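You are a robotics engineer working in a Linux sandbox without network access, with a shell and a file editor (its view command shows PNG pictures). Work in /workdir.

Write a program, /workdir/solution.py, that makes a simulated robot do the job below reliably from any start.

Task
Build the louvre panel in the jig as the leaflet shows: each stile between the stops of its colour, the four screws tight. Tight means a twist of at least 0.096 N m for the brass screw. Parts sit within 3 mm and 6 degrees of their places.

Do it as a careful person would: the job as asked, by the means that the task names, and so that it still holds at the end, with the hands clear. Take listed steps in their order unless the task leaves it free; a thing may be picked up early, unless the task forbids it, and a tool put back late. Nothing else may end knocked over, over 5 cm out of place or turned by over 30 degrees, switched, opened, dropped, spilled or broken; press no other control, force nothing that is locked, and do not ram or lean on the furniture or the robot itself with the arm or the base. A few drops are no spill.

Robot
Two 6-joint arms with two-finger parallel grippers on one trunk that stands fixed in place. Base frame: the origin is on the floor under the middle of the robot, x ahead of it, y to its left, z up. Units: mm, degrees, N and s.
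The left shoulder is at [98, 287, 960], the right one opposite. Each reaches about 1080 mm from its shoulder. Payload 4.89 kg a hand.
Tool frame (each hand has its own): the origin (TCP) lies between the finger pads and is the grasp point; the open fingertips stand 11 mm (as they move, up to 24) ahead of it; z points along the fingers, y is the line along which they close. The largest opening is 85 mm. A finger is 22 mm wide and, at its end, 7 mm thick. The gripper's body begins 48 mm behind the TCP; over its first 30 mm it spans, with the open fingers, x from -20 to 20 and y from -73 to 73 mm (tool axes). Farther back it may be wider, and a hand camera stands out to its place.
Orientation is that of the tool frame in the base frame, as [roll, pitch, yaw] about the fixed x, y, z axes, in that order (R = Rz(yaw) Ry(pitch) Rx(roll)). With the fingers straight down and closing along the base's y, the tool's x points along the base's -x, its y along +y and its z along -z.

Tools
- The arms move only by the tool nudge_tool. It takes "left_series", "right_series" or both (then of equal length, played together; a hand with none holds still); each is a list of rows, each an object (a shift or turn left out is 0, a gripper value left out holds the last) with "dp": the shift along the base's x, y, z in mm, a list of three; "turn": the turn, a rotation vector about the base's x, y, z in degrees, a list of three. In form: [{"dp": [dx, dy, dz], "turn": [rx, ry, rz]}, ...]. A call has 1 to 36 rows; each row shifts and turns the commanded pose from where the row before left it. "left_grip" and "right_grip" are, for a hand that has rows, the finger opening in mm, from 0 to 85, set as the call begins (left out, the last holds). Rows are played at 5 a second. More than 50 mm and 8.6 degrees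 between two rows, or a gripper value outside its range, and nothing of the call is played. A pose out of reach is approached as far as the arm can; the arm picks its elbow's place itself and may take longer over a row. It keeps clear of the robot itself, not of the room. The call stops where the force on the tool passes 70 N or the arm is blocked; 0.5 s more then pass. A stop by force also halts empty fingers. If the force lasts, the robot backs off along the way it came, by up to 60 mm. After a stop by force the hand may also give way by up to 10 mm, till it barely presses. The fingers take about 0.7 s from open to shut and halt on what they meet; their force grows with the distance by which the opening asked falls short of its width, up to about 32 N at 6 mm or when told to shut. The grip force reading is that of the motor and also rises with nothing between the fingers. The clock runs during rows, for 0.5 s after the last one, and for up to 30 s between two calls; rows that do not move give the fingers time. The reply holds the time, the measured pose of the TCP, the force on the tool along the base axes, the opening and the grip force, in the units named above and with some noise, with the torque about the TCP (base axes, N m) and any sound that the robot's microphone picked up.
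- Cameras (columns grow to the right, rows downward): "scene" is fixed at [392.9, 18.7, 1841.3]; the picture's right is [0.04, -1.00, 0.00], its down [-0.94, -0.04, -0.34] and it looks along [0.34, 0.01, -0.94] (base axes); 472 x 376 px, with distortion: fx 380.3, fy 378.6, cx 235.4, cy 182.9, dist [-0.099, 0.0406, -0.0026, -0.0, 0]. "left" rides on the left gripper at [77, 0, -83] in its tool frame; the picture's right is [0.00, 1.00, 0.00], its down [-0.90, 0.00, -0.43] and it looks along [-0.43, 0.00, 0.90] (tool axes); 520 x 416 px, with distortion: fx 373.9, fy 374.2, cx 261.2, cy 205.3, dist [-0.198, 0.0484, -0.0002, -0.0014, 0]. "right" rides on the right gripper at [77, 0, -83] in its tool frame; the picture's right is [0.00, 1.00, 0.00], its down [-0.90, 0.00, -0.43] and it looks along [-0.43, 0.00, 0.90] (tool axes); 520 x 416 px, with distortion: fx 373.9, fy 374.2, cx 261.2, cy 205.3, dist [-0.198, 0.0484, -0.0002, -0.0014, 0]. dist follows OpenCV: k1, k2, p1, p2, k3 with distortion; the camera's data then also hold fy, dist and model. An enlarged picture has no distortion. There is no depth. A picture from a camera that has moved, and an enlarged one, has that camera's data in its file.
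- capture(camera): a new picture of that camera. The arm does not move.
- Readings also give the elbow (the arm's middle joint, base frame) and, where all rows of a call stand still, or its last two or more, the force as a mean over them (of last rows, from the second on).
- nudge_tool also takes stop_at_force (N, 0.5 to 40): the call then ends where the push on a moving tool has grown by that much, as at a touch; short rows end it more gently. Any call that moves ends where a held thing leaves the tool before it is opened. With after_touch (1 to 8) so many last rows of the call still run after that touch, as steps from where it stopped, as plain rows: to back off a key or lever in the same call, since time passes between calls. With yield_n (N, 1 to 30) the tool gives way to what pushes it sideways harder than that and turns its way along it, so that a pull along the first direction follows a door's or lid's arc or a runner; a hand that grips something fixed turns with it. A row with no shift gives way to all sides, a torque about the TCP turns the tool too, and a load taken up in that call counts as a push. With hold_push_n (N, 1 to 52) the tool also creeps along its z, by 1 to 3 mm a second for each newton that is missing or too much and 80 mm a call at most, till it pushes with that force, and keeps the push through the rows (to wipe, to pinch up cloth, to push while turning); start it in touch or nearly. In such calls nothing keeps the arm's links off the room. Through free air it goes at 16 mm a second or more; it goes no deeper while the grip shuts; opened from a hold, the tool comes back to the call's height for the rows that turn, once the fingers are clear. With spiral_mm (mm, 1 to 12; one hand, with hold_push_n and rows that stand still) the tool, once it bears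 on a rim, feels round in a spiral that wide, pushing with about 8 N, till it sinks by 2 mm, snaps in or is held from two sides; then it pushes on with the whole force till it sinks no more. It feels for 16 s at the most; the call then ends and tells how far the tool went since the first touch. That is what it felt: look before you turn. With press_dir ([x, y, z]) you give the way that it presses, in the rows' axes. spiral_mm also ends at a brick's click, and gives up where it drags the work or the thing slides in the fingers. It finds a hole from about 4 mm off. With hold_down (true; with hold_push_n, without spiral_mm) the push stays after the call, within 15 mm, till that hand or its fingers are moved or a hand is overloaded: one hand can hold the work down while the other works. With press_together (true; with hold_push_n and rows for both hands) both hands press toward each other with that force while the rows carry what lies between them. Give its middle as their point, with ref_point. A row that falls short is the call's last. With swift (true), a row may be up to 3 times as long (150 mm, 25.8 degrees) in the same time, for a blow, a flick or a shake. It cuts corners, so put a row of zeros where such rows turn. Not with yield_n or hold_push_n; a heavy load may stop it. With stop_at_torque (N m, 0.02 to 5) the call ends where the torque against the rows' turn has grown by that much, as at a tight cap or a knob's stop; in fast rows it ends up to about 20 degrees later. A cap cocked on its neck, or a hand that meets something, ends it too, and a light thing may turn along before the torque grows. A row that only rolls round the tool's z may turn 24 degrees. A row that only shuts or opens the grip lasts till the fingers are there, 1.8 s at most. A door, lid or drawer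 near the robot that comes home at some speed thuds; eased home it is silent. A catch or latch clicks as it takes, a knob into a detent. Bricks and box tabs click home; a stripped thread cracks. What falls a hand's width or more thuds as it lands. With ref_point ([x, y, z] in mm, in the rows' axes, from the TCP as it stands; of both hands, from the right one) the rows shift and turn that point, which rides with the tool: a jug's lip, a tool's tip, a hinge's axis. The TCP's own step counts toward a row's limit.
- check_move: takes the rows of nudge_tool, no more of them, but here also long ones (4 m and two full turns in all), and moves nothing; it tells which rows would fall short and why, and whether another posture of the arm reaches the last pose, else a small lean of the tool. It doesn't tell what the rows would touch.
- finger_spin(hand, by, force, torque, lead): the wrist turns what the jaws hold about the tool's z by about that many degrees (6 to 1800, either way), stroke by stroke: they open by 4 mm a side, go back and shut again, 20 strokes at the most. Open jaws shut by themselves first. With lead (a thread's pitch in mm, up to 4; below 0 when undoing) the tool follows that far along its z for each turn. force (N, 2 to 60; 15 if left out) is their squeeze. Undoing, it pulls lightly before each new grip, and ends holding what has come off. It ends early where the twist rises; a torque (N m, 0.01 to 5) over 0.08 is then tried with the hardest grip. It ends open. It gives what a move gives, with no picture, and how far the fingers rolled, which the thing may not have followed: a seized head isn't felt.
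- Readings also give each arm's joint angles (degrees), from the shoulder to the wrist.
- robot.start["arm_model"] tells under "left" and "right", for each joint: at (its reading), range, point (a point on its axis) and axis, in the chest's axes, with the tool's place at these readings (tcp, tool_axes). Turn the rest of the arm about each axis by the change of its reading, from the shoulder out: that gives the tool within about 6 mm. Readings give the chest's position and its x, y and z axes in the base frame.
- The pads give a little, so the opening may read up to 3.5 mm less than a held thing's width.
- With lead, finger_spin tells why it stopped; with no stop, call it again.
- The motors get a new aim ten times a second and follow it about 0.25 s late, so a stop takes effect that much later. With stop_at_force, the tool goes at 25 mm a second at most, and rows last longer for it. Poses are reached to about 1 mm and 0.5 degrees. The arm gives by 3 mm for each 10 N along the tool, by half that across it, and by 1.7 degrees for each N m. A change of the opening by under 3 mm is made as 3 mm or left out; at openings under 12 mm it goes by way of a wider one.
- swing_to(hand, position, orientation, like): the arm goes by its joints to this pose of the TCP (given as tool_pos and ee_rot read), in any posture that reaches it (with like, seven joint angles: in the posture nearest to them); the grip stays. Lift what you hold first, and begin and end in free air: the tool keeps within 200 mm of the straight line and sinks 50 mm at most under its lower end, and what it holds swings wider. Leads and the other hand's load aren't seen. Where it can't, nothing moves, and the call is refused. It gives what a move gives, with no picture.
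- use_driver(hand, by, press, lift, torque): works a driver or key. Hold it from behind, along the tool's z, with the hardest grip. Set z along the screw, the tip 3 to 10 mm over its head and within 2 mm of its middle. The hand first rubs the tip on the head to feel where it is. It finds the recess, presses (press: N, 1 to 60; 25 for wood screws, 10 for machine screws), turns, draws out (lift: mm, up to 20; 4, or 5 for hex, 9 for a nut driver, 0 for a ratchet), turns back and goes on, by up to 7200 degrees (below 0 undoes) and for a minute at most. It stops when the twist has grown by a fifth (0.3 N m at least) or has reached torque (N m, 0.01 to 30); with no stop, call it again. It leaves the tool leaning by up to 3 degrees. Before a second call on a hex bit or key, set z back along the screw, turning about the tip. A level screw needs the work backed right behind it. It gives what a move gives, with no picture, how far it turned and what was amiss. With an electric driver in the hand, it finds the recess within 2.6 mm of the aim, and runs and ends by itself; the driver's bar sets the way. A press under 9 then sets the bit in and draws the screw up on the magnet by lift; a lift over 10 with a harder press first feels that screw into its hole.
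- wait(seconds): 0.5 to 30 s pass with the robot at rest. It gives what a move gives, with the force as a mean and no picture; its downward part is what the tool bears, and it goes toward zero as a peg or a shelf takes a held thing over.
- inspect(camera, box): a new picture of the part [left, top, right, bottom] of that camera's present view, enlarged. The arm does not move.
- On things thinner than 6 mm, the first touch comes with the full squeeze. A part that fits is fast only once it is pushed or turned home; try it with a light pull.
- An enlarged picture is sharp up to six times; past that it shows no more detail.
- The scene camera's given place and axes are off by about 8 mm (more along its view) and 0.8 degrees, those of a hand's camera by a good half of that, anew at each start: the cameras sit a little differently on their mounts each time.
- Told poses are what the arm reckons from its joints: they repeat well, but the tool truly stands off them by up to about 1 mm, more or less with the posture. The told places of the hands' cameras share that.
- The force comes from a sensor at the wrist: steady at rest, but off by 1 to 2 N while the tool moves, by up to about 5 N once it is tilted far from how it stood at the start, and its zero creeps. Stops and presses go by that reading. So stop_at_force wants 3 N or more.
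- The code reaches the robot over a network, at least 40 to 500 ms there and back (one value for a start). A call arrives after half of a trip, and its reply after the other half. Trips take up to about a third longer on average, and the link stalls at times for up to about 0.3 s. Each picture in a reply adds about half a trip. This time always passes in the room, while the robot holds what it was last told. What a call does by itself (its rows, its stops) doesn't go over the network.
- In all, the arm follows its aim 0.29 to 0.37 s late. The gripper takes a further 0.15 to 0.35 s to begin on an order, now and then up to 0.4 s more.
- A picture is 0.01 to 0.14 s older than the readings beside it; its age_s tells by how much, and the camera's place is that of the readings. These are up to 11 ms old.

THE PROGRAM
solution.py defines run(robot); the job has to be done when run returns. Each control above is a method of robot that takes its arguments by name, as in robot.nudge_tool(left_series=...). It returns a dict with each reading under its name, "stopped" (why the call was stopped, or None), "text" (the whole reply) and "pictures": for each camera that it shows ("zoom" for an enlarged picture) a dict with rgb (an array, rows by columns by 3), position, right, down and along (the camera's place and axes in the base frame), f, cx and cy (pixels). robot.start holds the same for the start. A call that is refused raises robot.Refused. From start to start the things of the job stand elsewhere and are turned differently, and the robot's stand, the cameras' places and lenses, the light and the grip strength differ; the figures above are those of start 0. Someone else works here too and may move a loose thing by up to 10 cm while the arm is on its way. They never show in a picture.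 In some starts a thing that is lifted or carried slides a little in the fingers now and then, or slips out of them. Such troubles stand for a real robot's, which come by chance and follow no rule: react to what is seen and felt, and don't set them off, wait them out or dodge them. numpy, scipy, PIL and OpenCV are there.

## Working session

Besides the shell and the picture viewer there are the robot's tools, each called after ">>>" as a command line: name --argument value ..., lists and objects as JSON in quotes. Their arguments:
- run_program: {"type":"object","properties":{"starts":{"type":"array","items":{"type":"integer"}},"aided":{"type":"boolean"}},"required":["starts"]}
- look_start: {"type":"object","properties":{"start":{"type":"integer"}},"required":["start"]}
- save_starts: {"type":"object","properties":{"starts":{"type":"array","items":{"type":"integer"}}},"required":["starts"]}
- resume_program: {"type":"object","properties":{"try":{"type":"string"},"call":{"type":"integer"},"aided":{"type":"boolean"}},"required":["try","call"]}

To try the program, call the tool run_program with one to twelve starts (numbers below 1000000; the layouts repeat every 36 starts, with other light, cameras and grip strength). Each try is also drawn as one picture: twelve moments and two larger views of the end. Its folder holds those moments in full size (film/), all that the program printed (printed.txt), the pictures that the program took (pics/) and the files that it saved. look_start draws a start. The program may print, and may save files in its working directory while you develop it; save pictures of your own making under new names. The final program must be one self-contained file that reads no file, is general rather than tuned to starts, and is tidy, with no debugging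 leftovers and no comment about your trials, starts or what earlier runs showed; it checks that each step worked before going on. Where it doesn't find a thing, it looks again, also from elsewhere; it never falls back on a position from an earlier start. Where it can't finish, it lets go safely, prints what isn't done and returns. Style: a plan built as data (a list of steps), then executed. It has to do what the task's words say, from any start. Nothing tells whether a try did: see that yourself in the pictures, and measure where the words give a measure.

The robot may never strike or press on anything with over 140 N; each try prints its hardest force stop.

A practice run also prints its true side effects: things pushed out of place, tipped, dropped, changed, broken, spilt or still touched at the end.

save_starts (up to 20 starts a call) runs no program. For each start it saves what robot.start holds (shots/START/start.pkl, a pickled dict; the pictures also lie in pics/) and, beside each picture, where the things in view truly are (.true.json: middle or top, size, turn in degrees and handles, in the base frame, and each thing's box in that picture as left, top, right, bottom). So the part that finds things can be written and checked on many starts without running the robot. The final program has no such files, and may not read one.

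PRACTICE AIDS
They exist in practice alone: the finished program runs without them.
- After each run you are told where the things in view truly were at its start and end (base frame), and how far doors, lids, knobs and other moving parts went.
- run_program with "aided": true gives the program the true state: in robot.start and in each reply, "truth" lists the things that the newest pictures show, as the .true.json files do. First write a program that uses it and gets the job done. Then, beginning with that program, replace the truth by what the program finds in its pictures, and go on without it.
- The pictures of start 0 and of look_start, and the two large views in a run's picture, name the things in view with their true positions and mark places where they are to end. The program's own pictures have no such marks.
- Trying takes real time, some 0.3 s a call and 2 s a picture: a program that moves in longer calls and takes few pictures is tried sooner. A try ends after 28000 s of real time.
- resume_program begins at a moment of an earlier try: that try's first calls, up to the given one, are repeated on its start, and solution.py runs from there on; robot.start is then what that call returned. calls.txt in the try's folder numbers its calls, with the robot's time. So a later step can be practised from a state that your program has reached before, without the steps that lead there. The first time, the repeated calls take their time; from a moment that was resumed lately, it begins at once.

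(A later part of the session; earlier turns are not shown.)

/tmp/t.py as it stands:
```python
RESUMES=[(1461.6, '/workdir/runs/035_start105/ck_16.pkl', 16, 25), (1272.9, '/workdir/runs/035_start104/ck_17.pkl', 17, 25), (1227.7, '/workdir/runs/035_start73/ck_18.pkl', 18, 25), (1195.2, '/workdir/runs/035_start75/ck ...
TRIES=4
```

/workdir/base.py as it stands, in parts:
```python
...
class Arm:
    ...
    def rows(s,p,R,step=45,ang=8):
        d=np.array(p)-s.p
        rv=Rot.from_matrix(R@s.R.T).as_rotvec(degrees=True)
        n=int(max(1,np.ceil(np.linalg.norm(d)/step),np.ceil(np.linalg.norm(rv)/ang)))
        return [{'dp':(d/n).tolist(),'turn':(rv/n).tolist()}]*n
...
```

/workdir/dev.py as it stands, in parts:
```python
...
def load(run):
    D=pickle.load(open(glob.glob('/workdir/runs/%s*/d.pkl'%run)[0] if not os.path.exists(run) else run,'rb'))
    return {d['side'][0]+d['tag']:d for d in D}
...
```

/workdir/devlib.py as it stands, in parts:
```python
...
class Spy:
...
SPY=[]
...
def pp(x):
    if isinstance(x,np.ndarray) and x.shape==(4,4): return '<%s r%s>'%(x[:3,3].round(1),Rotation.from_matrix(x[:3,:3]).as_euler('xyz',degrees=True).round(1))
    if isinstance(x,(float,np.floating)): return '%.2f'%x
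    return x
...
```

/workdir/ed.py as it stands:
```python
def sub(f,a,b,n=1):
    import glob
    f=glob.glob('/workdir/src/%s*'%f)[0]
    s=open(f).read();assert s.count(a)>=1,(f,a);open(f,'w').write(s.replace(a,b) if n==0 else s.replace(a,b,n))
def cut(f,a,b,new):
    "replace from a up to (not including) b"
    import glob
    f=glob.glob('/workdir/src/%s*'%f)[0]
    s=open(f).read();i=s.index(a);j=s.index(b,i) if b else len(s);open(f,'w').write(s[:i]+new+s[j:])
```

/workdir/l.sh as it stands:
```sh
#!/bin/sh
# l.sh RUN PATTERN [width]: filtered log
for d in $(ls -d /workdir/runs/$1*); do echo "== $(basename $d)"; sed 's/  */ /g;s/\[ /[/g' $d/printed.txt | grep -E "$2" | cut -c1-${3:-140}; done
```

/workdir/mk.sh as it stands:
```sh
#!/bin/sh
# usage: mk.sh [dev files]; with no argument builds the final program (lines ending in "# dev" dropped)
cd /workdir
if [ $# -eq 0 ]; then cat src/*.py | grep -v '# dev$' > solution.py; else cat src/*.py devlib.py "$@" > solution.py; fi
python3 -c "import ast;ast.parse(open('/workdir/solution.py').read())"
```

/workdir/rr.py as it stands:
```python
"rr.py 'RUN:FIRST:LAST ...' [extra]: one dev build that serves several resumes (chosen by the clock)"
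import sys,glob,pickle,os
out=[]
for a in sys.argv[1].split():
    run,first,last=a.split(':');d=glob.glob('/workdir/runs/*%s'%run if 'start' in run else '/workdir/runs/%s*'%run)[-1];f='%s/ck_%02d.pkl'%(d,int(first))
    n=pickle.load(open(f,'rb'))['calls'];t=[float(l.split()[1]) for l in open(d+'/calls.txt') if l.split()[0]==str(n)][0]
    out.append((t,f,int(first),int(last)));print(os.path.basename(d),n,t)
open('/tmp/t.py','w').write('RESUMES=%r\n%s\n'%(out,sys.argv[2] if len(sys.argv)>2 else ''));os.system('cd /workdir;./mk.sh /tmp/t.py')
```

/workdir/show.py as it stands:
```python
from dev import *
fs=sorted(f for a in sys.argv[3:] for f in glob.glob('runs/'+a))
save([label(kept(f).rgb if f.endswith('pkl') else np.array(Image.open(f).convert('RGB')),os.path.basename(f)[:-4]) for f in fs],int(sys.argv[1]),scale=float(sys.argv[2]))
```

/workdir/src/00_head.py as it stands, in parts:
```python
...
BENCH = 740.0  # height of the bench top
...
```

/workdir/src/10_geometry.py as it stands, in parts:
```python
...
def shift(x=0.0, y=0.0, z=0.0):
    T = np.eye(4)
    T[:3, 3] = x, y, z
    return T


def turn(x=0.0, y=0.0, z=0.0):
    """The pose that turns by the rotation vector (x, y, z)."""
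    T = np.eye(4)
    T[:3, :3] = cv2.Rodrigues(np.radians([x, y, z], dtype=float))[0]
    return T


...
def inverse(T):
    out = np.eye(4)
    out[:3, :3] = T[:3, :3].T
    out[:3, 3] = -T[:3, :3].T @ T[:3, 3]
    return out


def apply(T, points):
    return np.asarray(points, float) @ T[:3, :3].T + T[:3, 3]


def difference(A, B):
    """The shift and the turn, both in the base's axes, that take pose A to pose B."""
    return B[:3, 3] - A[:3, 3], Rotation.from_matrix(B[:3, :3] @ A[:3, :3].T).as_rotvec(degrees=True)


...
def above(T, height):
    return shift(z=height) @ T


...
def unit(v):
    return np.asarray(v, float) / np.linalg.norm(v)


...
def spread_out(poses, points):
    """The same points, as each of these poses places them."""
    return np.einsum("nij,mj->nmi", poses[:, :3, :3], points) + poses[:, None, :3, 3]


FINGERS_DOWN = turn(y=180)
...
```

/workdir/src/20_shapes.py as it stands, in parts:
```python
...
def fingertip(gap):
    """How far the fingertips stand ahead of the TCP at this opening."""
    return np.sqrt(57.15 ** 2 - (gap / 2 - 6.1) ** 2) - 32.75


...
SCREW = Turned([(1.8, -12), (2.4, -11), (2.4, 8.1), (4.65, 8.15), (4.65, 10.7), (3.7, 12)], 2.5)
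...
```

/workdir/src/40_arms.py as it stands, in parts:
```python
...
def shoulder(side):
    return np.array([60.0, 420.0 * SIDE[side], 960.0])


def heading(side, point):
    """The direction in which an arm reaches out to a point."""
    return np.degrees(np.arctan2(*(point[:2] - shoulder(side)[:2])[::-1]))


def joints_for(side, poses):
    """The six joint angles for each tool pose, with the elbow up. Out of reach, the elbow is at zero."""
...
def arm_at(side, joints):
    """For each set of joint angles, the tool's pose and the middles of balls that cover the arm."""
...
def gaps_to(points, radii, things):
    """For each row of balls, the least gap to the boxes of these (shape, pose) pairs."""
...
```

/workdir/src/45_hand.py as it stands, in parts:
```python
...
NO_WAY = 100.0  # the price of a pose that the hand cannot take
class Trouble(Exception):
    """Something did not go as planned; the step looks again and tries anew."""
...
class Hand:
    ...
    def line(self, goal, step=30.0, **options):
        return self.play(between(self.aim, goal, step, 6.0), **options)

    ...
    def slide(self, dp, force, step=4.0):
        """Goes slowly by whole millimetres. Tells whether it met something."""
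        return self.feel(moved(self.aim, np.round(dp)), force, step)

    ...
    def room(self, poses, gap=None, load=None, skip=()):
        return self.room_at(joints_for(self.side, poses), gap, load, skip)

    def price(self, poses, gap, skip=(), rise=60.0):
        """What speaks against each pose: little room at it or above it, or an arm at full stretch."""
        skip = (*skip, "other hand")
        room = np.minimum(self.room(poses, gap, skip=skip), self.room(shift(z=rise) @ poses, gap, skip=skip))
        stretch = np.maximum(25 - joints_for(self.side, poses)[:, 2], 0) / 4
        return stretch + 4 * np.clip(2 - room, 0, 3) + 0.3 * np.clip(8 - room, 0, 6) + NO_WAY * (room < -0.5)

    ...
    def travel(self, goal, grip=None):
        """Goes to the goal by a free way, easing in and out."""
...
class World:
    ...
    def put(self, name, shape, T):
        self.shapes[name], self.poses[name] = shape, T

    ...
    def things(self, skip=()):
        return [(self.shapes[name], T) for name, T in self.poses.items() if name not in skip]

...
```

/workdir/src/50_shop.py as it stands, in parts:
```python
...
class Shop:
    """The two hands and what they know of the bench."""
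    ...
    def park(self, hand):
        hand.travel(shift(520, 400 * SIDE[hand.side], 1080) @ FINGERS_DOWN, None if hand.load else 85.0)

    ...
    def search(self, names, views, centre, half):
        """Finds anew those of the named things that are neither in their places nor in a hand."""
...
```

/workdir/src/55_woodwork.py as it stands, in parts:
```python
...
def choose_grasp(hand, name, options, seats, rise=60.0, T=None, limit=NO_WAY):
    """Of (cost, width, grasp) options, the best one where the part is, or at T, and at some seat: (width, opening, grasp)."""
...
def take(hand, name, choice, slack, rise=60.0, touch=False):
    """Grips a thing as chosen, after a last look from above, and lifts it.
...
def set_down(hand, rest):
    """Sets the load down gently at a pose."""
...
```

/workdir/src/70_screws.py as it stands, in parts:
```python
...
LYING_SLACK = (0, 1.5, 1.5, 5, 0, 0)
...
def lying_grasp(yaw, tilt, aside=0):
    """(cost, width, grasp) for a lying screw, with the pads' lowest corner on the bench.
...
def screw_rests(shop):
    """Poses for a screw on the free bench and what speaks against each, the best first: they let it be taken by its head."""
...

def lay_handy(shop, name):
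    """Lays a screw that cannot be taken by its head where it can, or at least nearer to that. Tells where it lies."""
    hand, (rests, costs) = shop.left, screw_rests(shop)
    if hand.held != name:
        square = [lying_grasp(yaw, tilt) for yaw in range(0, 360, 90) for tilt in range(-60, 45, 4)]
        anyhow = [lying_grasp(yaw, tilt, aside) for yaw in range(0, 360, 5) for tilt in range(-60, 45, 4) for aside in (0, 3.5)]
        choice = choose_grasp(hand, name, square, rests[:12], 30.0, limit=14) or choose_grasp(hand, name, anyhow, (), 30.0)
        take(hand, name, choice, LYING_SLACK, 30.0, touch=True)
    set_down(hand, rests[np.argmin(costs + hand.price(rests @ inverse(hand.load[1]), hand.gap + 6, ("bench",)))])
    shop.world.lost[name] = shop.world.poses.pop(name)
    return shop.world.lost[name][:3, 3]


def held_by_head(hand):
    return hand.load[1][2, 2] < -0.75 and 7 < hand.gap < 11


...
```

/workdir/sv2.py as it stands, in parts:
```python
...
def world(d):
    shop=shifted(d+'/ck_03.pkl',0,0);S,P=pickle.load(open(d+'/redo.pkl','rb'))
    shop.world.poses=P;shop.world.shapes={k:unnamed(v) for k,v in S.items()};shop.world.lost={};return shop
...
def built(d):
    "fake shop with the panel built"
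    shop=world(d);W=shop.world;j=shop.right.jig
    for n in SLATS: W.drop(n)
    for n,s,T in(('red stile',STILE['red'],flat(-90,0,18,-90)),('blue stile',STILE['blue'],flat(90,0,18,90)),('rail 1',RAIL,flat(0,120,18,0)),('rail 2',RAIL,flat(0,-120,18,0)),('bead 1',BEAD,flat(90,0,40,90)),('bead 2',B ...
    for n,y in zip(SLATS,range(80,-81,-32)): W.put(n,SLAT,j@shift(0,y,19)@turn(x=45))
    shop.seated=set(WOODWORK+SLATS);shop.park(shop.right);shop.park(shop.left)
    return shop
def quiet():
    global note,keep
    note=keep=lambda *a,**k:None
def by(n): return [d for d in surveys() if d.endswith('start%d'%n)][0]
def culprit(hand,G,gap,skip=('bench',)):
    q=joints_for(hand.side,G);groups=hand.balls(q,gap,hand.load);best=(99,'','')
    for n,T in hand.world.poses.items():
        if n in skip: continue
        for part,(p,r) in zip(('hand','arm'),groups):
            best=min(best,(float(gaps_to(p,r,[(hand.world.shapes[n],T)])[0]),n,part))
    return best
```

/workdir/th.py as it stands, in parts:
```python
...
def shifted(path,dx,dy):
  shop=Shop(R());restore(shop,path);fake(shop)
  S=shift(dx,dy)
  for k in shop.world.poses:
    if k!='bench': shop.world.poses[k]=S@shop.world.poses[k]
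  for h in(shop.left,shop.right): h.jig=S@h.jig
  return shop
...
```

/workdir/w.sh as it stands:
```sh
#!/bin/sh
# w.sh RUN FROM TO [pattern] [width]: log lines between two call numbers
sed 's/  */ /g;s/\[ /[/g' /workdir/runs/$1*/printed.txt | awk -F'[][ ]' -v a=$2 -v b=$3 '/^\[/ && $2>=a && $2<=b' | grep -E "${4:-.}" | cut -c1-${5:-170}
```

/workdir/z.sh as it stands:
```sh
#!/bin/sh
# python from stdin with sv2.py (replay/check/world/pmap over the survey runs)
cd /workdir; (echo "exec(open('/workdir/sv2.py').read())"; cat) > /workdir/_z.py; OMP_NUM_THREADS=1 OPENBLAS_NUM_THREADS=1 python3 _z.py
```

```bash
cd /workdir && ./z.sh <<'E'
quiet()
LY=pickle.load(open('/workdir/lying.pkl','rb'))
d=by(37);shop=built(d);h=shop.left;T=LY['37'][1];print(pp(T),pp(shop.right.jig),{k:pp(v) for k,v in shop.world.poses.items() if k in('leaflet','screw block','comb','tool block')})
res=[]
for yaw in range(0,360,5):
  for tilt in range(-60,45,4):
    for aside in(0,3.5):
        c,w,g=lying_grasp(yaw,tilt,aside);res.append((c,w,yaw,tilt,aside,T@g))
G=np.array([r[-1] for r in res]);room=np.zeros(len(res));up=room.copy()
for w in(9.,18.,24.):
    k=np.array([r[1]==w for r in res]);room[k]=h.room(G[k],w+5,skip=('bench','other hand'));up[k]=h.room(shift(z=30)@G[k],w+5,skip=('bench','other hand'))
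for i in np.argsort(-np.minimum(room,up))[:10]: print(res[i][:5],room[i].round(1),up[i].round(1),culprit(h,G[i],res[i][1]+5),joints_for('left',G[i])[0].round())
E
ls runs/035_start73/*lying* | tail -3; python3 show.py 2 1.2 '035_start73/v07*lying*' | tail -1
```

```text
<[950.3  78.7 743.2] r[  4.  83. 180.]> <[ 828.6 -101.1  752. ] r[ 0.   0.  -0.1]> {'leaflet': '<[1050.6 -185.4  740. ] r[ 0. 35.  0.]>', 'tool block': '<[785.7 382.8 740. ] r[ 0.  -0.   7.2]>', 'comb': '<[786.3 201.3 740. ] r[-0.  -0.  83.3]>', 'screw block': '<[1023.7  184.3  740. ] r[ -0.    0.  103.7]>'}
(np.float64(13.35), 24.0, 285, -16, 3.5) -0.8 10.9 (-0.7943115234375, 'jig', 'hand') [  9.  80.  16. 102.  74. 111.]
(np.float64(13.35), 24.0, 105, 16, 3.5) -0.8 10.9 (-0.7943115234375, 'jig', 'hand') [  9.  80.  16. 102.  74. -69.]
(np.float64(15.1), 24.0, 290, -16, 3.5) -2.1 9.6 (-2.1485595703125, 'jig', 'hand') [  9.  78.  21. 106.  75. 116.]
(np.float64(15.1), 24.0, 110, 16, 3.5) -2.1 9.6 (-2.1485595703125, 'jig', 'hand') [  9.  78.  21. 106.  75. -64.]
(np.float64(13.7), 24.0, 295, -12, 3.5) -2.4 9.3 (-2.4455413818359375, 'jig', 'hand') [ 10.  80.  16. 102.  79. 122.]
(np.float64(13.7), 24.0, 115, 12, 3.5) -2.4 9.3 (-2.4455413818359375, 'jig', 'hand') [ 10.  80.  16. 102.  79. -58.]
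(np.float64(8.5), 24.0, 100, 20, 0) -3.2 4.3 (-3.198974609375, 'jig', 'hand') [  8.  81.  16. 102.  70. -75.]
(np.float64(8.5), 24.0, 280, -20, 0) -3.2 4.3 (-3.198974609375, 'jig', 'hand') [  8.  81.  16. 102.  70. 105.]
(np.float64(8.4), 24.0, 50, -24, 0) -3.3 8.8 (-3.286409378051758, 'jig', 'hand') [  18.   82.   15.  108.  111. -118.]
(np.float64(8.4), 24.0, 230, 24, 0) -3.3 8.8 (-3.286409378051758, 'jig', 'hand') [ 18.  82.  15. 108. 111.  62.]
runs/035_start73/v0745_lying_107.pkl
runs/035_start73/v0777_lying_114.pkl
runs/035_start73/v0811_lying_121.pkl
```

View /workdir/pics/s.png

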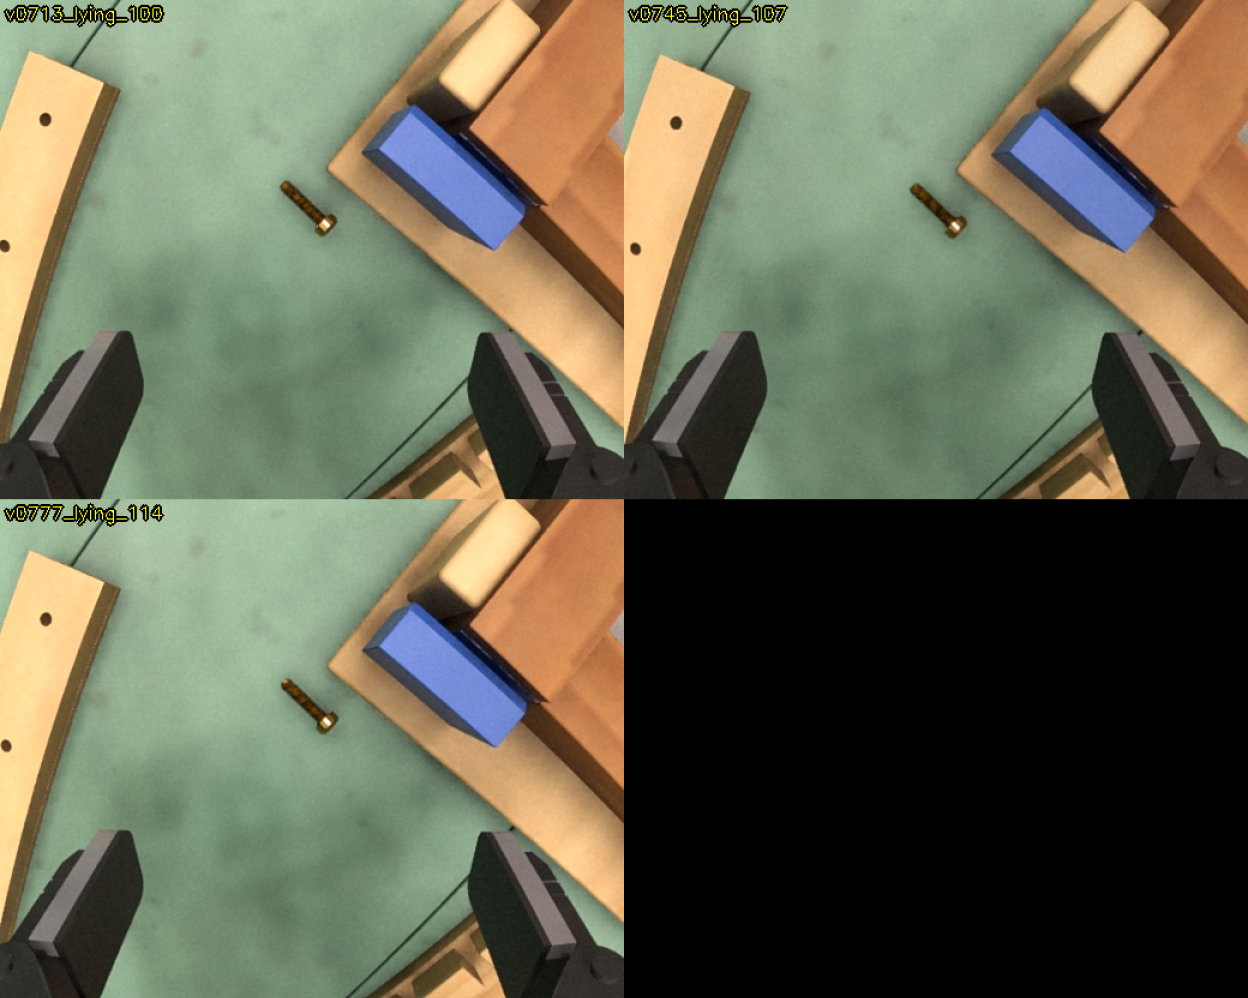

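```bash
cd /workdir && ./l.sh 035_start73 'grasp screw 4|gripped|TROUBLE|lying|DONE 1[5-9]' 170 | sed -n '/DONE 17/,$p' | head -30; sed -n '/^def jig_shape/,/^$/p' src/20_shapes.py
```

```text
[672 1228] DONE 17 stand screw 3 in its hole tries 0 cpu 42.79
[681 1243] lying [0.97 949. 80. 743. ]
[681 1243] grasp screw 4 100.00
[681 1243] grasp screw 4 14
[681 1243] grasp screw 4 14.92 24.00 34.00 <[-22.8 -3.9 3.1] r[-98.3 -2.3 -69.5]>
[686 1258] gripped 34.30 [0.9 0.5 0.9] [0.44 0.27 3.69 -0.11 -0.12 -0.15]
[688 1261] TROUBLE stand screw 4 in its hole the fingers did not close on the screw 4 None None
[713 1303] lying [1. 949. 80. 743.] [0.4 964. 81. 743. ]
[713 1303] grasp screw 4 100.00
[713 1303] grasp screw 4 14
[713 1303] grasp screw 4 24.99 24.00 34.00 <[-22.8 -3.8 3.5] r[-100.1 -6.9 -68.8]>
[719 1319] gripped 34.00 [0.2 0. 0.4] [0.25 0.58 4.22 -0.03 0.01 -0.04]
[721 1322] TROUBLE stand screw 4 in its hole the fingers did not close on the screw 4 None None
[745 1361] lying [0.97 949. 80. 743. ] [0.33 965. 81. 743. ]
[745 1361] grasp screw 4 100.00
[745 1361] grasp screw 4 14
[745 1361] grasp screw 4 32.78 24.00 34.00 <[-22.8 -3.8 3.5] r[-100.1 -6.9 -68.8]>
[751 1376] gripped 34.30 [0.7 1. 1.8] [-0.11 0.58 4.03 0.2 0.14 -0.05]
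[753 1379] TROUBLE stand screw 4 in its hole the fingers did not close on the screw 4 None None
[777 1418] lying [0.96 949. 80. 743. ]
[777 1418] grasp screw 4 100.00
[777 1418] grasp screw 4 14
[777 1418] grasp screw 4 38.88 24.00 34.00 <[-22.8 -3.9 3.1] r[-98.3 -2.3 -69.5]>
[784 1435] gripped 34.30 [0.3 0.1 1. ] [-0.27 0.22 4.01 0.25 -0.31 0.05]
[786 1438] TROUBLE stand screw 4 in its hole the fingers did not close on the screw 4 None None
[811 1478] lying [0.97 949. 80. 743. ]
[811 1478] grasp screw 4 100.00
[811 1478] grasp screw 4 14
[811 1478] grasp screw 4 46.90 24.00 34.00 <[-22.8 -3.9 3.1] r[-98.3 -2.3 -69.5]>
[817 1494] gripped 34.30 [-0.5 0. 0.8] [-0.13 -0.98 4.29 0.24 0.16 -0.16]
def jig_shape():
    """The origin is the middle of the plate's top; the red stops are on the -x side."""
    plate = [(-124.4, 124.4), (-164.3, 164.3), (-12, 0)]
    edges, boxes = rectangle(plate[0], plate[1], 0), [plate]
    for s, t in itertools.product((-1, 1), repeat=2):
        xs, (inner, bevel, outer) = (78 * s, 118.7 * s), (136.7 * t, 140.6 * t, 152.6 * t)
        edges += [((xs[0], y, z), (xs[1], y, z))
                  for y, z in ((outer, 42), (bevel, 42), (inner, 40.5), (inner, 0), (outer, 0))]
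        for x in xs:
            edges += [((x, bevel, 42), (x, outer, 42)), ((x, inner, 0), (x, outer, 0)),
                      ((x, inner, 0), (x, inner, 40.5)), ((x, outer, 0), (x, outer, 42))]
        block = [(105.5 * s, 118.5 * s), (100.2 * t, 129.3 * t), (0, 41)]
        edges += rectangle(block[0], block[1], 41)
        boxes += [[xs, (inner, outer), (0, 42)], block]
    return Shape(edges, boxes)
```

```bash
cd /workdir && python3 - <<'E'
from ed import *
cut('70','def lay_handy','def held_by_head','''def sweep_screw(shop, name):
    """Sweeps a screw that lies too awkwardly for any grip into the open, with the shut fingertips. Tells where it should lie."""
    hand, world = shop.left, shop.world
    spot = np.r_[world.poses[name][:2, 3], BENCH]
    tools = np.array([turn(z=heading("left", spot) + yaw) @ turn(y=-lean) @ turn(z=spin) @ FINGERS_DOWN @ shift(z=-fingertip(0))
                      for yaw in (-50, 0, 50) for lean in (8, 20, 32, 44) for spin in range(0, 360, 30)])
    tools[:, 2, 3] -= spread_out(tools, np.array([*itertools.product((-7, 7), (-6.7, 6.7), [fingertip(0)])]))[:, :, 2].min(1)
    options = []
    for way in turn(z=np.arange(0, 360, 15))[:, :3, 0]:
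        costs = sum(hand.price(shift(*spot + far * way) @ tools, 0.0, ("bench", name), 25.0) for far in (-26, 0, 26))
        rest = spot + 40 * way
        room = gaps_to(rest[None, None], np.zeros(1), world.things(skip=("bench", name)))[0]
        costs += np.linalg.norm(rest - shoulder("left")) / 10 - min(room, 30) / 3 + NO_WAY * (room < 10)
        options.append((costs.min(), shift(*spot - 26 * way) @ tools[costs.argmin()], way))
    cost, start, way = min(options, key=lambda option: option[0])
    note("SWEEP", cost, start, way)  # dev
    if cost > 2 * NO_WAY:
        raise Trouble("the screw lies where the fingers cannot get at it")
    hand.travel(above(start, 25), 0.0)
    if not hand.slide((0, 0, -21), 5.0):
        hand.slide((0, 0, -7), 3.0, 1.0)
    hand.slide(52 * way + (0, 0, 1), 8.0, 2.0)
    hand.line(above(hand.aim, 25), 8)
    world.lost[name] = shift(*30 * way) @ world.poses.pop(name)
    return world.lost[name][:3, 3]


def lay_handy(shop, name):
    """Lays a screw that cannot be taken by its head where it can, or at least nearer to that. Tells where it lies."""
    hand, (rests, costs) = shop.left, screw_rests(shop)
    if hand.held != name:
        square = [lying_grasp(yaw, tilt) for yaw in range(0, 360, 90) for tilt in range(-60, 45, 4)]
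        anyhow = [lying_grasp(yaw, tilt, aside) for yaw in range(0, 360, 5) for tilt in range(-60, 45, 4) for aside in (0, 3.5)]
        choice = choose_grasp(hand, name, square, rests[:12], 30.0, limit=14) or choose_grasp(hand, name, anyhow, (), 30.0, limit=20)
        if choice is None:
            return sweep_screw(shop, name)
        take(hand, name, choice, LYING_SLACK, 30.0, touch=True)
    set_down(hand, rests[np.argmin(costs + hand.price(rests @ inverse(hand.load[1]), hand.gap + 6, ("bench",)))])
    shop.world.lost[name] = shop.world.poses.pop(name)
    return shop.world.lost[name][:3, 3]


''')
sub('70','''    for way in turn(z=np.arange(0, 360, 15))[:, :3, 0]:
''','''    for way in (turn(z=yaw)[:3, 0] for yaw in range(0, 360, 15)):
''')
sub('70','''        costs += np.linalg.norm(rest - shoulder("left")) / 10 - min(room, 30) / 3 + NO_WAY * (room < 10)
''','''        costs += way @ unit(spot - shoulder("left")) * 4 + np.maximum(30 - room, 0) / 3 + NO_WAY * (room < 10)
''')
sub('70','if cost > 2 * NO_WAY:','if cost > 0.9 * NO_WAY:')
E
./z.sh <<'E'
LY=pickle.load(open('/workdir/lying.pkl','rb'))
for n,k in((37,1),(68,0),(56,0),(61,0),(69,0),(69,1)):
  d=by(n);shop=built(d);h=shop.left;T=LY[str(n)][k];shop.world.put('screw 4',SCREW,T);t=time.time()
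  note=lambda *a:print(*[pp(x) for x in a])
  try: print(n,T[:2,3],sweep_screw(shop,'screw 4'),time.time()-t)
  except Trouble as e: print(n,e)
E
./z.sh < sim_d.py | cut -c1-200
```

```text
SWEEP -1.52 <[963.5  76.6 765.3] r[-151.6  -15.4  -84.9]> [-0.97  0.26  0.  ]
37 [950.25  78.74] [921.27  86.51 743.25] 4.671305418014526
SWEEP 229.64 <[1048.2  331.5  763.9] r[154.2 -37.   85.9]> [0. 1. 0.]
68 the screw lies where the fingers cannot get at it
SWEEP 5.76 <[1045.3  275.   763.9] r[ 154.2   37.  -177.3]> [-0.87 -0.5   0.  ]
56 [1035.33  273.03] [1009.35  258.03  743.23] 2.7860429286956787
SWEEP 112.88 <[939.1 548.6 763.8] r[-140.1   20.3  -54.4]> [-0.71 -0.71  0.  ]
61 the screw lies where the fingers cannot get at it
SWEEP -3.86 <[1034.2  266.1  763.9] r[154.2 -37.   80.3]> [-1.  0.  0.]
69 [1020.71  277.2 ] [990.71 277.2  743.42] 2.784416913986206
SWEEP -1.81 <[945.3  97.6 765.8] r[-162.5    9.8 -139. ]> [-1.  0.  0.]
69 [926.96  94.73] [896.96  94.73 743.34] 5.17223048210144
36 g1 h1 h2 h1 h2
37 g2 h2 h2 h1 h2
38 g1 h1 h1 h1 h2
39 g1 h1 h1 h1 h1
40 g0 h1 h2 h1 h2
41 g2 h2 h1 h1 h2
42 g1 h1 h1 h1 h2
43 g0 h2 h2 h1 h2
44 g2 h1 h1 h1 h2
45 g1 h1 h1 h1 h1
46 g1 h1 h2 h1 h2
47 g2 h1 h1 h1 h2
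48 g1 h1 h1 h1 h1
49 g2 h1 h2 h1 h2
50 g0 h1 h2 h1 h2
51 g0 h1 h1 h1 h1
52 g1 h2 h2 h1 h2
53 g0 h1 h2 h1 h2
54 g1 h2 h2 h1 h2
55 g0 h1 h2 h1 h2
56 !0/75g100 !!screw 1:there is no way to grip the screw 1 g2 h1 h2 h1 h2
57 !0/75g100 !!screw 1:there is no way to grip the screw 1 g2 h1 h1 h1 h1
58 g2 h2 h1 h1 h1
59 g1 h1 h1 h1 h1
60 g2 h2 h1 h2 h2
61 g2 h2 h2 h2 h2
62 g2 h2 h1 h1 h2
63 g0 h1 h2 h1 h2
64 g0 h1 h2 h1 h2
65 g2 h1 h1 h1 h2
66 g1 h1 h1 h1 h1
67 g2 h1 h1 h1 h2
68 g1 h1 h2 h1 h2
69 g2 h1 h2 h1 h2
70 g0 h1 h1 h1 h2
71 g1 h1 h1 h1 h1
```

```bash
cd /workdir; python3 rr.py "039_start105:19:25 035_start104:17:25 035_start73:18:25 035_start75:17:25 035_start89:16:25" "TRIES=4"
```

```text
039_start105 948 1963.9
035_start104 646 1272.9
035_start73 672 1227.7
035_start75 612 1195.2
035_start89 558 963.5
```

>>> resume_program --try "035_start73" --call 672 --aided true

```text
start 73: the program ran to its end; ended at 1493 s after 130 calls; force stops 0; side effects: none; picture: runs/043_start73/film.png
truly, at the start (base frame, mm): red-tipped stile middle [853.0, -311.0, 758.0], turned 7.0 degrees; louvre rail middle [878.0, -628.0, 758.0], turned -3.0 degrees; cover bead middle [833.0, -442.0, 754.0], turned 0.0 degrees; blue-tipped stile middle [846.0, -381.0, 758.0], turned 1.0 degrees; louvre rail middle [751.0, -597.0, 758.0], turned -104.0 degrees; cover bead middle [833.0, -504.0, 754.0], turned 0.0 degrees; louvre slat middle [795.0, 281.0, 767.0], turned 0.0 degrees; louvre slat middle [792.0, 249.0, 767.0], turned 0.0 degrees; louvre slat middle [788.0, 217.0, 767.0], turned 0.0 degrees; louvre slat middle [784.0, 185.0, 767.0], turned 0.0 degrees; louvre slat middle [781.0, 153.0, 767.0], turned 0.0 degrees; louvre slat middle [777.0,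 122.0, 767.0], turned 0.0 degrees; brass screw middle [925.0, 234.0, 743.0], turned 37.0 degrees; brass screw middle [1017.0, 208.0, 756.0], turned -76.0 degrees; brass screw middle [1029.0, 160.0, 756.0], turned -76.0 degrees; cross screwdriver middle [744.0, 377.0, 841.0], turned 7.0 degrees
truly, at the end (base frame, mm): red-tipped stile middle [738.0, -100.0, 770.0], turned -90.0 degrees; louvre rail middle [827.0, -220.0, 770.0], turned -90.0 degrees; cover bead middle [738.0, -101.0, 792.0], turned -90.0 degrees; blue-tipped stile middle [918.0, -100.0, 770.0], turned -90.0 degrees; louvre rail middle [828.0, 20.0, 770.0], turned 90.0 degrees; cover bead middle [918.0, -100.0, 792.0], turned 90.0 degrees; louvre slat middle [827.0, -84.0, 771.0], turned -90.0 degrees; louvre slat middle [827.0, -148.0, 771.0], turned -90.0 degrees; louvre slat middle [827.0, -116.0, 771.0], turned -90.0 degrees; louvre slat middle [827.0, -20.0, 771.0], turned -90.0 degrees; louvre slat middle [828.0, -52.0, 771.0], turned -90.0 degrees; louvre slat middle [827.0, -180.0, 771.0], turned -90.0 degrees; brass screw middle [923.0, -170.0, 799.0], turned -125.0 degrees; brass screw middle [930.0, 358.0, 743.0], turned 172.0 degrees; electric cross screwdriver middle [827.0, 387.0, 899.0], turned 7.0 degrees; way bar (green end pushed in: it drives in; red: o middle [828.0, 382.0, 848.0], slid to 5.0 (shut -5.0, open 5.0)
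truly, parts that move: way bar (green end pushed in: it drives in; red: o slides from -5 (shut) to 5 (open) mm: 5 at the start, 5 to 5 on the way, 5 at the end
```

>>> resume_program --try "035_start104" --call 646 --aided true

```text
start 104: the program ran to its end; ended at 1829 s after 273 calls; force stops 0; side effects: none; picture: runs/044_start104/film.png
truly, at the start (base frame, mm): red-tipped stile middle [806.0, -167.0, 758.0], turned -2.0 degrees; louvre rail middle [833.0, -435.0, 758.0], turned -90.0 degrees; cover bead middle [839.0, -30.0, 756.0], turned -2.0 degrees; blue-tipped stile middle [774.0, -226.0, 758.0], turned 2.0 degrees; louvre rail middle [715.0, -570.0, 758.0], turned 173.0 degrees; cover bead middle [834.0, -362.0, 754.0], turned -3.0 degrees; louvre slat middle [707.0, 443.0, 767.0], turned 0.0 degrees; louvre slat middle [712.0, 412.0, 767.0], turned 0.0 degrees; louvre slat middle [717.0, 380.0, 767.0], turned 0.0 degrees; louvre slat middle [722.0, 349.0, 767.0], turned 0.0 degrees; louvre slat middle [727.0, 317.0, 767.0], turned 0.0 degrees; louvre slat middle [732.0, 285.0, 767.0], turned 0.0 degrees; brass screw middle [1062.0, 370.0, 743.0], turned -13.0 degrees; brass screw middle [1017.0, 296.0, 756.0], turned -129.0 degrees; brass screw middle [986.0, 258.0, 756.0], turned -129.0 degrees; brass screw middle [875.0, 264.0, 743.0], turned 124.0 degrees
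truly, at the end (base frame, mm): red-tipped stile middle [688.0, 50.0, 770.0], turned -90.0 degrees; louvre rail middle [778.0, -70.0, 770.0], turned -90.0 degrees; cover bead middle [868.0, 50.0, 792.0], turned 90.0 degrees; blue-tipped stile middle [868.0, 50.0, 770.0], turned -90.0 degrees; louvre rail middle [778.0, 170.0, 770.0], turned -90.0 degrees; cover bead middle [688.0, 50.0, 792.0], turned -90.0 degrees; louvre slat middle [778.0, 98.0, 771.0], turned -90.0 degrees; louvre slat middle [778.0, 66.0, 771.0], turned -90.0 degrees; louvre slat middle [778.0, 34.0, 771.0], turned -90.0 degrees; louvre slat middle [778.0, 130.0, 771.0], turned -90.0 degrees; louvre slat middle [778.0, 2.0, 771.0], turned -90.0 degrees; louvre slat middle [778.0, -30.0, 771.0], turned -90.0 degrees; brass screw middle [873.0, -20.0, 788.0], turned 132.0 degrees; cross screwdriver middle [701.0, 534.0, 841.0], turned 9.0 degrees; electric cross screwdriver middle [785.0, 546.0, 899.0], turned 10.0 degrees; way bar (green end pushed in: it drives in; red: o middle [786.0, 541.0, 848.0], slid to 5.0 (shut -5.0, open 5.0)
truly, parts that move: electric cross screwdriver shaft turns from 0 (shut) to 360 (open) degrees: -0 at the start, -7671.6 to -0 on the way, -7671.6 at the end; way bar (green end pushed in: it drives in; red: o slides from -5 (shut) to 5 (open) mm: 5 at the start, 5 to 5 on the way, 5 at the end
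```

```bash
cd /workdir && ./l.sh '04[34]' 'DONE|TROUBLE|FAILED|Error|HUNT|LEANT|STOP|SUNK|SWEEP|BACK' 170
```

```text
== 043_start73
[681 1243] SWEEP -2.20 <[962.2 77. 765.3] r[-151.6 -15.4 -84.9]> [-0.97 0.26 0. ]
[698 1290] TROUBLE stand screw 4 in its hole the fingers did not close on the screw 4 None None
[717 1318] TROUBLE stand screw 4 in its hole the left hand finds no place to look from None None
[777 1452] TROUBLE stand screw 4 in its hole the left hand was held up on its way None None
[802 1491] TROUBLE stand screw 4 in its hole the left hand finds no place to look from None None
[802 1491] FAILED 18 stand screw 4 in its hole
== 044_start104
[662 1304] TROUBLE stand screw 3 in its hole the screw 3 does not show where it was None None
[731 1442] DONE 17 stand screw 3 in its hole tries 1 cpu 14.83
[779 1530] DONE 18 stand screw 4 in its hole tries 0 cpu 19.96
[809 1595] SUNK screw 1 True 787.52
[819 1614] DONE 19 tighten screw 1 tries 0 cpu 21.44
[838 1661] SUNK screw 2 True 787.75
[849 1682] DONE 20 tighten screw 2 tries 0 cpu 22.48
[865 1718] SUNK screw 3 True 787.78
[878 1741] DONE 21 tighten screw 3 tries 0 cpu 23.40
[896 1776] SUNK screw 4 True 787.55
[907 1796] DONE 22 tighten screw 4 tries 0 cpu 24.24
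[914 1820] BACK [-2.5 -0.8 -0.4] [-0.11 0.07 -0.01] [-0.9 -0.73 -220. ] [-0.06 0.59 0.38 -0.19 0.14 0.3 ]
[917 1825] DONE 23 put the driver back tries 0 cpu 24.50
[919 1829] DONE 24 clear the hands tries 0 cpu 24.53
[919 1829] ALL DONE
```

```bash
cd /workdir && ./w.sh 043 672 810 'grasp|gripped|LEANT|TROUBLE|set down|lying|refit screw|load|DONE|screw down|STANDS|SWEEP|found|tool block' 170 | grep -v "found slat"; python3 - <<'E'
import re
for l in open('runs/043_start73/replies.txt'):
    n=int(l[1:l.index(']')])
    if 681<n<699 or 773<n<778: print(l.split('|')[0],re.search(r'left_tool_pos: [^;]*',l).group(0)[15:],re.search(r'left_ft_force: [^;]*',l).group(0)[15:],re.search(r'left_joint angles: [^;]*',l).group(0)[19:],[p.strip()[:150] for p in l.split(';') if re.search('reach|leant|stopped|short',p)])
E
```

```text
[681 1243] lying [0.9 949. 79. 744. ]
[681 1243] grasp screw 4 100.00
[681 1243] grasp screw 4 14
[681 1243] grasp screw 4 20
[681 1243] SWEEP -2.20 <[962.2 77. 765.3] r[-151.6 -15.4 -84.9]> [-0.97 0.26 0. ]
[689 1270] lying [0.87 912. 77. 743. ] [0.39 922. 86. 744. ]
[689 1270] grasp screw 4 100.00
[689 1270] grasp screw 4 14
[689 1270] grasp screw 4 10.03 24.00 34.00 <[-21.4 -1.1 1.7] r[-95.8 40.2 -90.7]>
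[692 1282] refit screw 4 0.76 0.47 <[912.8 75.3 743.3] r[-8.5 83. -150. ]> [0.48 -1.24 0.03 0.01 0.01 0.09]
[695 1287] gripped 34.00 [0.4 1.7 1.8] [0.28 -0.21 10.09 -0.05 -0.11 -0.2 ]
[698 1290] TROUBLE stand screw 4 in its hole the fingers did not close on the screw 4 None None
[704 1298] STANDS screw 4 0.22 0.00 [1.15 0.08 0.02] 0.31
[713 1309] found driver <[827.2 386.6 966.1] r[0.4 -0.2 7.2]>
[713 1309] tool block 0.91 <[785.6 382.7 740. ] r[0. -0. 7.3]>
[713 1309] found comb <[786.3 201.1 740. ] r[-0. -0. 83.5]>
[713 1309] found screw block <[1023.4 184.2 740. ] r[-0. 0. 103.7]>
[717 1318] TROUBLE stand screw 4 in its hole the left hand finds no place to look from None None
[723 1327] STANDS screw 4 0.23 0.00 [1.2 0.15 0.01] 0.32
[732 1338] found driver <[827.3 386.5 966.3] r[0.5 -0.1 7.3]>
[732 1338] tool block 0.96 <[785.5 382.8 740. ] r[-0. -0. 7.3]>
[732 1338] found comb <[786.1 201.2 740. ] r[-0. -0. 83.4]>
[732 1338] found screw block <[1023.4 184.1 740. ] r[-0. -0. 103.6]>
[738 1354] lying [0.95 912. 77. 743. ]
[738 1354] grasp screw 4 100.00
[738 1354] grasp screw 4 14
[738 1354] grasp screw 4 16.35 24.00 34.00 <[-21.4 -1.1 1.7] r[95.8 -40.2 89.3]>
[741 1361] refit screw 4 0.79 0.75 <[912.8 77.1 743.3] r[7. 83. -135.]> [0.38 0.11 -0.04 -0.11 -0.11 -1.32]
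[746 1370] gripped 9.20 [-0.32 0.53 2.39] [0.22 0.39 0.42 0.21 -0.32 0.31]
[751 1382] set down screw 4 [0.4 0.8 1. ] <[708.4 270.6 765.2] r[180. -3.8 -70. ]> [0.16 0.09 -0.23 -0.09 0.18 0.09]
[756 1392] lying [0.99 709. 272. 743. ] [0.42 714. 253. 744. ]
[756 1392] grasp screw 4 100.00
[756 1392] grasp screw 4 6.22 24.00 34.00 <[-21.2 1.5 2.6] r[97. 0.5 86. ]>
[759 1402] refit screw 4 0.93 0.84 <[707.7 272. 743.3] r[1.3 83. -75. ]> [-1.42 0.1 -0.06 0.01 -0.05 -0.46]
[763 1409] gripped 24.30 [0.37 0.11 2.84] [-0.08 0.02 -0.05 -0.04 0.16 0.11]
[769 1433] set down screw 4 [-0.2 -0.5 1.4] <[930.7 357.9 764.7] r[180. 4.2 -15. ]> [0.63 -0.74 -0.05 0.2 -0.01 0.29]
[774 1446] lying [1. 931. 357. 743.] [0.52 929. 338. 744. ] [0.49 935. 372. 743. ]
[774 1446] grasp screw 4 1.09 9.00 19.00 <[-15.2 0. 26.3] r[180. 23. 180.]>
[777 1452] TROUBLE stand screw 4 in its hole the left hand was held up on its way None None
[783 1460] STANDS screw 4 0.45 0.00 [1.45 1.35 0.01] 0.59
[792 1471] found driver <[827.1 386.5 966.4] r[0.4 -0. 7.4]>
[792 1471] tool block 0.91 <[785.3 382.7 740. ] r[-0. 0. 7.3]>
[792 1471] found comb <[787.3 200.8 740. ] r[-0. -0. 83.]>
[792 1471] found screw block <[1023.2 184.1 740. ] r[-0. 0. 103.6]>
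[795 1481] refit screw block 1.00 1.00 <[1024. 184.3 740. ] r[-0. 0. 103.6]> [0.72 0.24 0. -0. -0. -0.03]
[802 1491] TROUBLE stand screw 4 in its hole the left hand finds no place to look from None None
[682] {'left_series': 10, 'left_grip': 0.0}  [963.4, 77.4, 790.5]  [2.0, 1.1, -0.1]  [11.5, 67.6, 0.0, 49.4, 148.6, 84.9, 111.9]  []
[683] {'left_series': 6, 'stop_at_force': 5.0}  [963.3, 77.6, 769.3]  [1.7, 0.7, -0.4]  [11.5, 69.4, 0.0, 49.2, 150.1, 84.9, 112.0]  []
[684] {'left_series': 7, 'stop_at_force': 3.0}  [963.1, 77.3, 765.2]  [1.7, 0.8, 0.8]  [11.5, 69.7, 0.0, 49.1, 150.3, 84.9, 112.0]  ['stopped in row 7 (left hand): the force on the tool changed by as much as was asked']
[685] {'left_series': 26, 'stop_at_force': 8.0}  [913.6, 91.0, 765.4]  [1.3, 1.7, 0.8]  [11.2, 62.7, 0.0, 64.5, 158.6, 84.7, 111.8]  []
[686] {'left_series': 4}  [913.3, 91.0, 789.7]  [2.1, 0.7, -0.8]  [11.2, 60.5, 0.0, 64.7, 156.7, 84.7, 111.8]  []
[687] {'left_series': 9, 'left_grip': 85.0}  [904.1, 107.6, 815.7]  [1.0, 0.4, -0.3]  [10.5, 64.7, 0.0, 39.3, 109.5, 85.5, 139.7]  []
[690] {'left_series': 32, 'left_grip': 34.0}  [913.4, 77.9, 793.5]  [0.2, 0.9, 0.8]  [12.5, 77.2, 0.0, 15.8, 93.2, 86.4, -78.9]  []
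[693] {'left_series': 1}  [913.0, 76.2, 794.4]  [0.4, 1.1, 0.5]  [12.8, 78.2, 0.0, 13.4, 91.7, 87.3, -78.9]  []
[694] {'left_series': 1}  [913.2, 76.3, 794.4]  [0.4, 1.0, 0.5]  [12.7, 78.1, 0.0, 13.5, 91.7, 86.8, -79.0]  []
[695] {'left_series': 7, 'stop_at_force': 6.0}  [913.3, 76.3, 774.8]  [0.4, 1.7, 1.8]  [12.7, 78.7, 0.0, 15.2, 94.0, 86.8, -79.0]  ['stopped in row 7 (left hand): the force on the tool changed by as much as was asked']
[696] {'left_series': 3, 'left_grip': 39.0}  [913.3, 76.3, 774.8]  [1.0, 1.4, 1.1]  [12.7, 78.7, 0.0, 15.2, 94.0, 86.8, -79.0]  []
[697] {'left_series': 2}  [913.8, 76.3, 804.5]  [0.1, 0.8, 0.4]  [12.7, 78.3, 0.0, 11.8, 90.1, 86.8, -79.0]  []
[775] {'left_series': 11, 'left_grip': 19.0}  [908.7, 318.2, 826.1]  [-2.5, 1.6, -0.9]  [11.7, 67.3, 0.0, 50.8, 124.6, 148.6, -97.9]  ["left hand out of reach, approached as far as the arm can: row 10 (row 10: the arm would meet the robot's body", 'short by 27.0 mm and 1.0 degrees)']
[776] {'left_series': 5}  [895.9, 314.1, 852.5]  [-1.1, 2.5, 0.1]  [7.7, 62.5, 0.0, 42.4, 101.1, 125.6, -84.0]  []
```

```bash
cd /workdir && ./w.sh 043 713 803 'loose|TROUBLE' 230; cat > /tmp/probe.py <<'E'
def run(robot):
    SPY.append(Spy(robot));shop=Shop(SPY[0]);L=shop.left;import re
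    shop.park(shop.right)
    L.travel(arm_at('left',[0,25,70,95,90,0])[0][0],19.)
    for q4 in(60,100,125,150,175):
        row=[]
        for q6 in range(-170,171,34):
            qs=list(np.linspace([0,25,70,95,90,0],[0,25,70,q4,120,q6],8)[1:])+[[0,25,70,q4,a,q6] for a in range(122,171,2)]
            P=arm_at('left',np.array(qs))[0];rows=[];a=L.aim
            for T in P:
                dp,dr=difference(a,T);rows.append(dict(dp=dp.tolist(),turn=dr.tolist()));a=T
            t=robot.check_move(left_series=rows)['text']
            m=re.search(r'row (\d+): ([^;)]*)',t)
            if q4==60 and q6==-170: print(t[:900])
            row.append('%s%s'%(qs[int(m.group(1))-1][4],'' if 'body' in m.group(2) else '?') if m else '-')
        print('Q4',q4,row)
    print(' '*3000)
E
./mk.sh /tmp/probe.py;  ./z.sh <<'E'
quiet()
def P(p,r):
    T=shift(*p);T[:3,:3]=Rotation.from_euler('xyz',r,degrees=True).as_matrix();return T
import re
old=hand_balls
def new(gap):
    tip,half=fingertip(gap),gap/2
    return np.vstack([old(gap),[(x*k,s*(half+y),tip-b,r) for s in(-1,1) for k in(-1,1) for x,y,b,r in((4,13,26,6.3),(6,20,38,8.7))]])
for run,c,n,gap,dz in(('039_start105','039_start105/ck_18',836,19,2),('043_start73','035_start73/ck_18',695,34,1.5)):
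    shop=shifted(f'runs/{c}.pkl',0,0);h=shop.left
    l=[l for l in open(f'runs/{run}/replies.txt') if l.startswith(f'[{n}]')][0]
    T=P(eval(re.search(r'left_tool_pos: (\[.*?\])',l).group(1)),eval(re.search(r'left_ee_rot: (\[.*?\])',l).group(1)))
    for f in(old,new):
        hand_balls=f;b=f(gap);p=apply(above(T,-dz),b[:,:3]);res=[]
        for name,X in h.world.poses.items():
            if name!='bench':
                g=[gaps_to(p[None,k:k+1],b[k:k+1,3],[(h.world.shapes[name],X)])[0] for k in range(len(b))];k=np.argmin(g);res.append((round(g[k],1),name,b[k].round(),p[k].round()))
        print(run,pp(T),sorted(res,key=lambda r:r[0])[:2])
E
```

```text
[716 1318] loose [0.85 0.69 890. 34. 756. ] [0.78 0.55 927. 63. 743. ] [0.86 0.38 870. 34. 755. ] [0.79 0.39 913. 76. 743. ] [0.64 0.53 898. 64. 744. ]
[717 1318] TROUBLE stand screw 4 in its hole the left hand finds no place to look from None None
[735 1348] loose [1. 1. 914. 77. 743.] [0. 0. 936. 34. 755.]
[777 1452] TROUBLE stand screw 4 in its hole the left hand was held up on its way None None
[798 1484] loose [0.31 0.27 810. 401. 969. ] [0. 0. 887. 240. 743.] [0. 0. 923. 242. 743.] [0. 0. 860. 395. 813.] [0. 0. 873. 278. 743.]
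[801 1491] loose [0.78 0.47 839. 63. 743. ] [0.76 0.37 776. 63. 743. ] [0.53 0.5 755. 64. 755. ] [0.67 0. 912. 63. 743. ]
[802 1491] TROUBLE stand screw 4 in its hole the left hand finds no place to look from None None
039_start105 <[858.6  87.3 768.6] r[ 179.9    3.9 -164.9]> [(np.float64(5.0), 'jig', array([  3., -16.,  10.,   4.]), array([860.,  72., 756.])), (np.float64(5.7), 'rail 1', array([  5., -36., -26.,  11.]), array([862.,  50., 792.]))]
039_start105 <[858.6  87.3 768.6] r[ 179.9    3.9 -164.9]> [(np.float64(5.0), 'jig', array([  3., -16.,  10.,   4.]), array([860.,  72., 756.])), (np.float64(5.7), 'rail 1', array([  5., -36., -26.,  11.]), array([862.,  50., 792.]))]
043_start73 <[913.3  76.3 774.8] r[-179.5    3.2   88.3]> [(np.float64(1.4), 'jig', array([-7., 21., 20.,  4.]), array([934.,  67., 754.])), (np.float64(24.2), 'bead 1', array([-11.,  26., -22.,   9.]), array([939.,  66., 795.]))]
043_start73 <[913.3  76.3 774.8] r[-179.5    3.2   88.3]> [(np.float64(1.4), 'jig', array([-7., 21., 20.,  4.]), array([934.,  67., 754.])), (np.float64(24.2), 'bead 1', array([-11.,  26., -22.,   9.]), array([939.,  66., 795.]))]
```

>>> run_program --starts '[0]' --aided true

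```text
start 0: the program ran to its end; ended at 22 s after 57 calls; force stops 0; side effects: none; picture: runs/045_start0/film.png
truly, at the start (base frame, mm): red-tipped stile middle [796.0, -178.0, 758.0], turned -1.0 degrees; louvre rail middle [849.0, -435.0, 758.0], turned -84.0 degrees; cover bead middle [757.0, -305.0, 754.0], turned 0.0 degrees; blue-tipped stile middle [808.0, -233.0, 758.0], turned -180.0 degrees; louvre rail middle [729.0, -519.0, 758.0], turned 80.0 degrees; cover bead middle [758.0, -367.0, 754.0], turned 0.0 degrees; louvre slat middle [724.0, 445.0, 767.0], turned -90.0 degrees; louvre slat middle [725.0, 413.0, 767.0], turned -90.0 degrees; louvre slat middle [726.0, 381.0, 767.0], turned -90.0 degrees; louvre slat middle [727.0, 349.0, 767.0], turned -90.0 degrees; louvre slat middle [728.0, 317.0, 767.0], turned -90.0 degrees; louvre slat middle [729.0, 285.0, 767.0], turned -90.0 degrees; brass screw middle [849.0, 411.0, 743.0], turned -167.0 degrees; brass screw middle [909.0, 381.0, 756.0], turned -91.0 degrees; brass screw middle [908.0, 331.0, 756.0], turned -91.0 degrees; brass screw middle [907.0, 281.0, 756.0], turned -91.0 degrees
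truly, at the end (base frame, mm): red-tipped stile middle [796.0, -178.0, 758.0], turned -1.0 degrees; louvre rail middle [849.0, -435.0, 758.0], turned -84.0 degrees; cover bead middle [757.0, -305.0, 754.0], turned 0.0 degrees; blue-tipped stile middle [808.0, -233.0, 758.0], turned -180.0 degrees; louvre rail middle [729.0, -519.0, 758.0], turned 80.0 degrees; cover bead middle [758.0, -367.0, 754.0], turned 0.0 degrees; louvre slat middle [724.0, 445.0, 767.0], turned -90.0 degrees; louvre slat middle [725.0, 413.0, 767.0], turned -90.0 degrees; louvre slat middle [726.0, 381.0, 767.0], turned -90.0 degrees; louvre slat middle [727.0, 349.0, 767.0], turned -90.0 degrees; louvre slat middle [728.0, 317.0, 767.0], turned -90.0 degrees; louvre slat middle [729.0, 285.0, 767.0], turned -90.0 degrees; brass screw middle [849.0, 411.0, 743.0], turned -167.0 degrees; brass screw middle [909.0, 381.0, 756.0], turned -91.0 degrees; brass screw middle [908.0, 331.0, 756.0], turned -91.0 degrees; brass screw middle [907.0, 281.0, 756.0], turned -91.0 degrees
```

```bash
cd /workdir && ./l.sh 045 . 400 | head -30
```

```text
== 045_start0
every row is in reach
Q4 60 ['-', '166', '164', '-', '-', '-', '-', '164', '170', '-', '-']
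Q4 100 ['-', '162', '160', '170', '-', '-', '-', '160', '166', '-', '-']
Q4 125 ['-', '162', '160', '170', '-', '-', '-', '160', '166', '-', '-']
Q4 150 ['-', '-', '160', '170', '-', '-', '-', '160', '164', '-', '-']
Q4 175 ['-', '-', '162', '170', '-', '-', '-', '162', '166', '-', '-']
 
```

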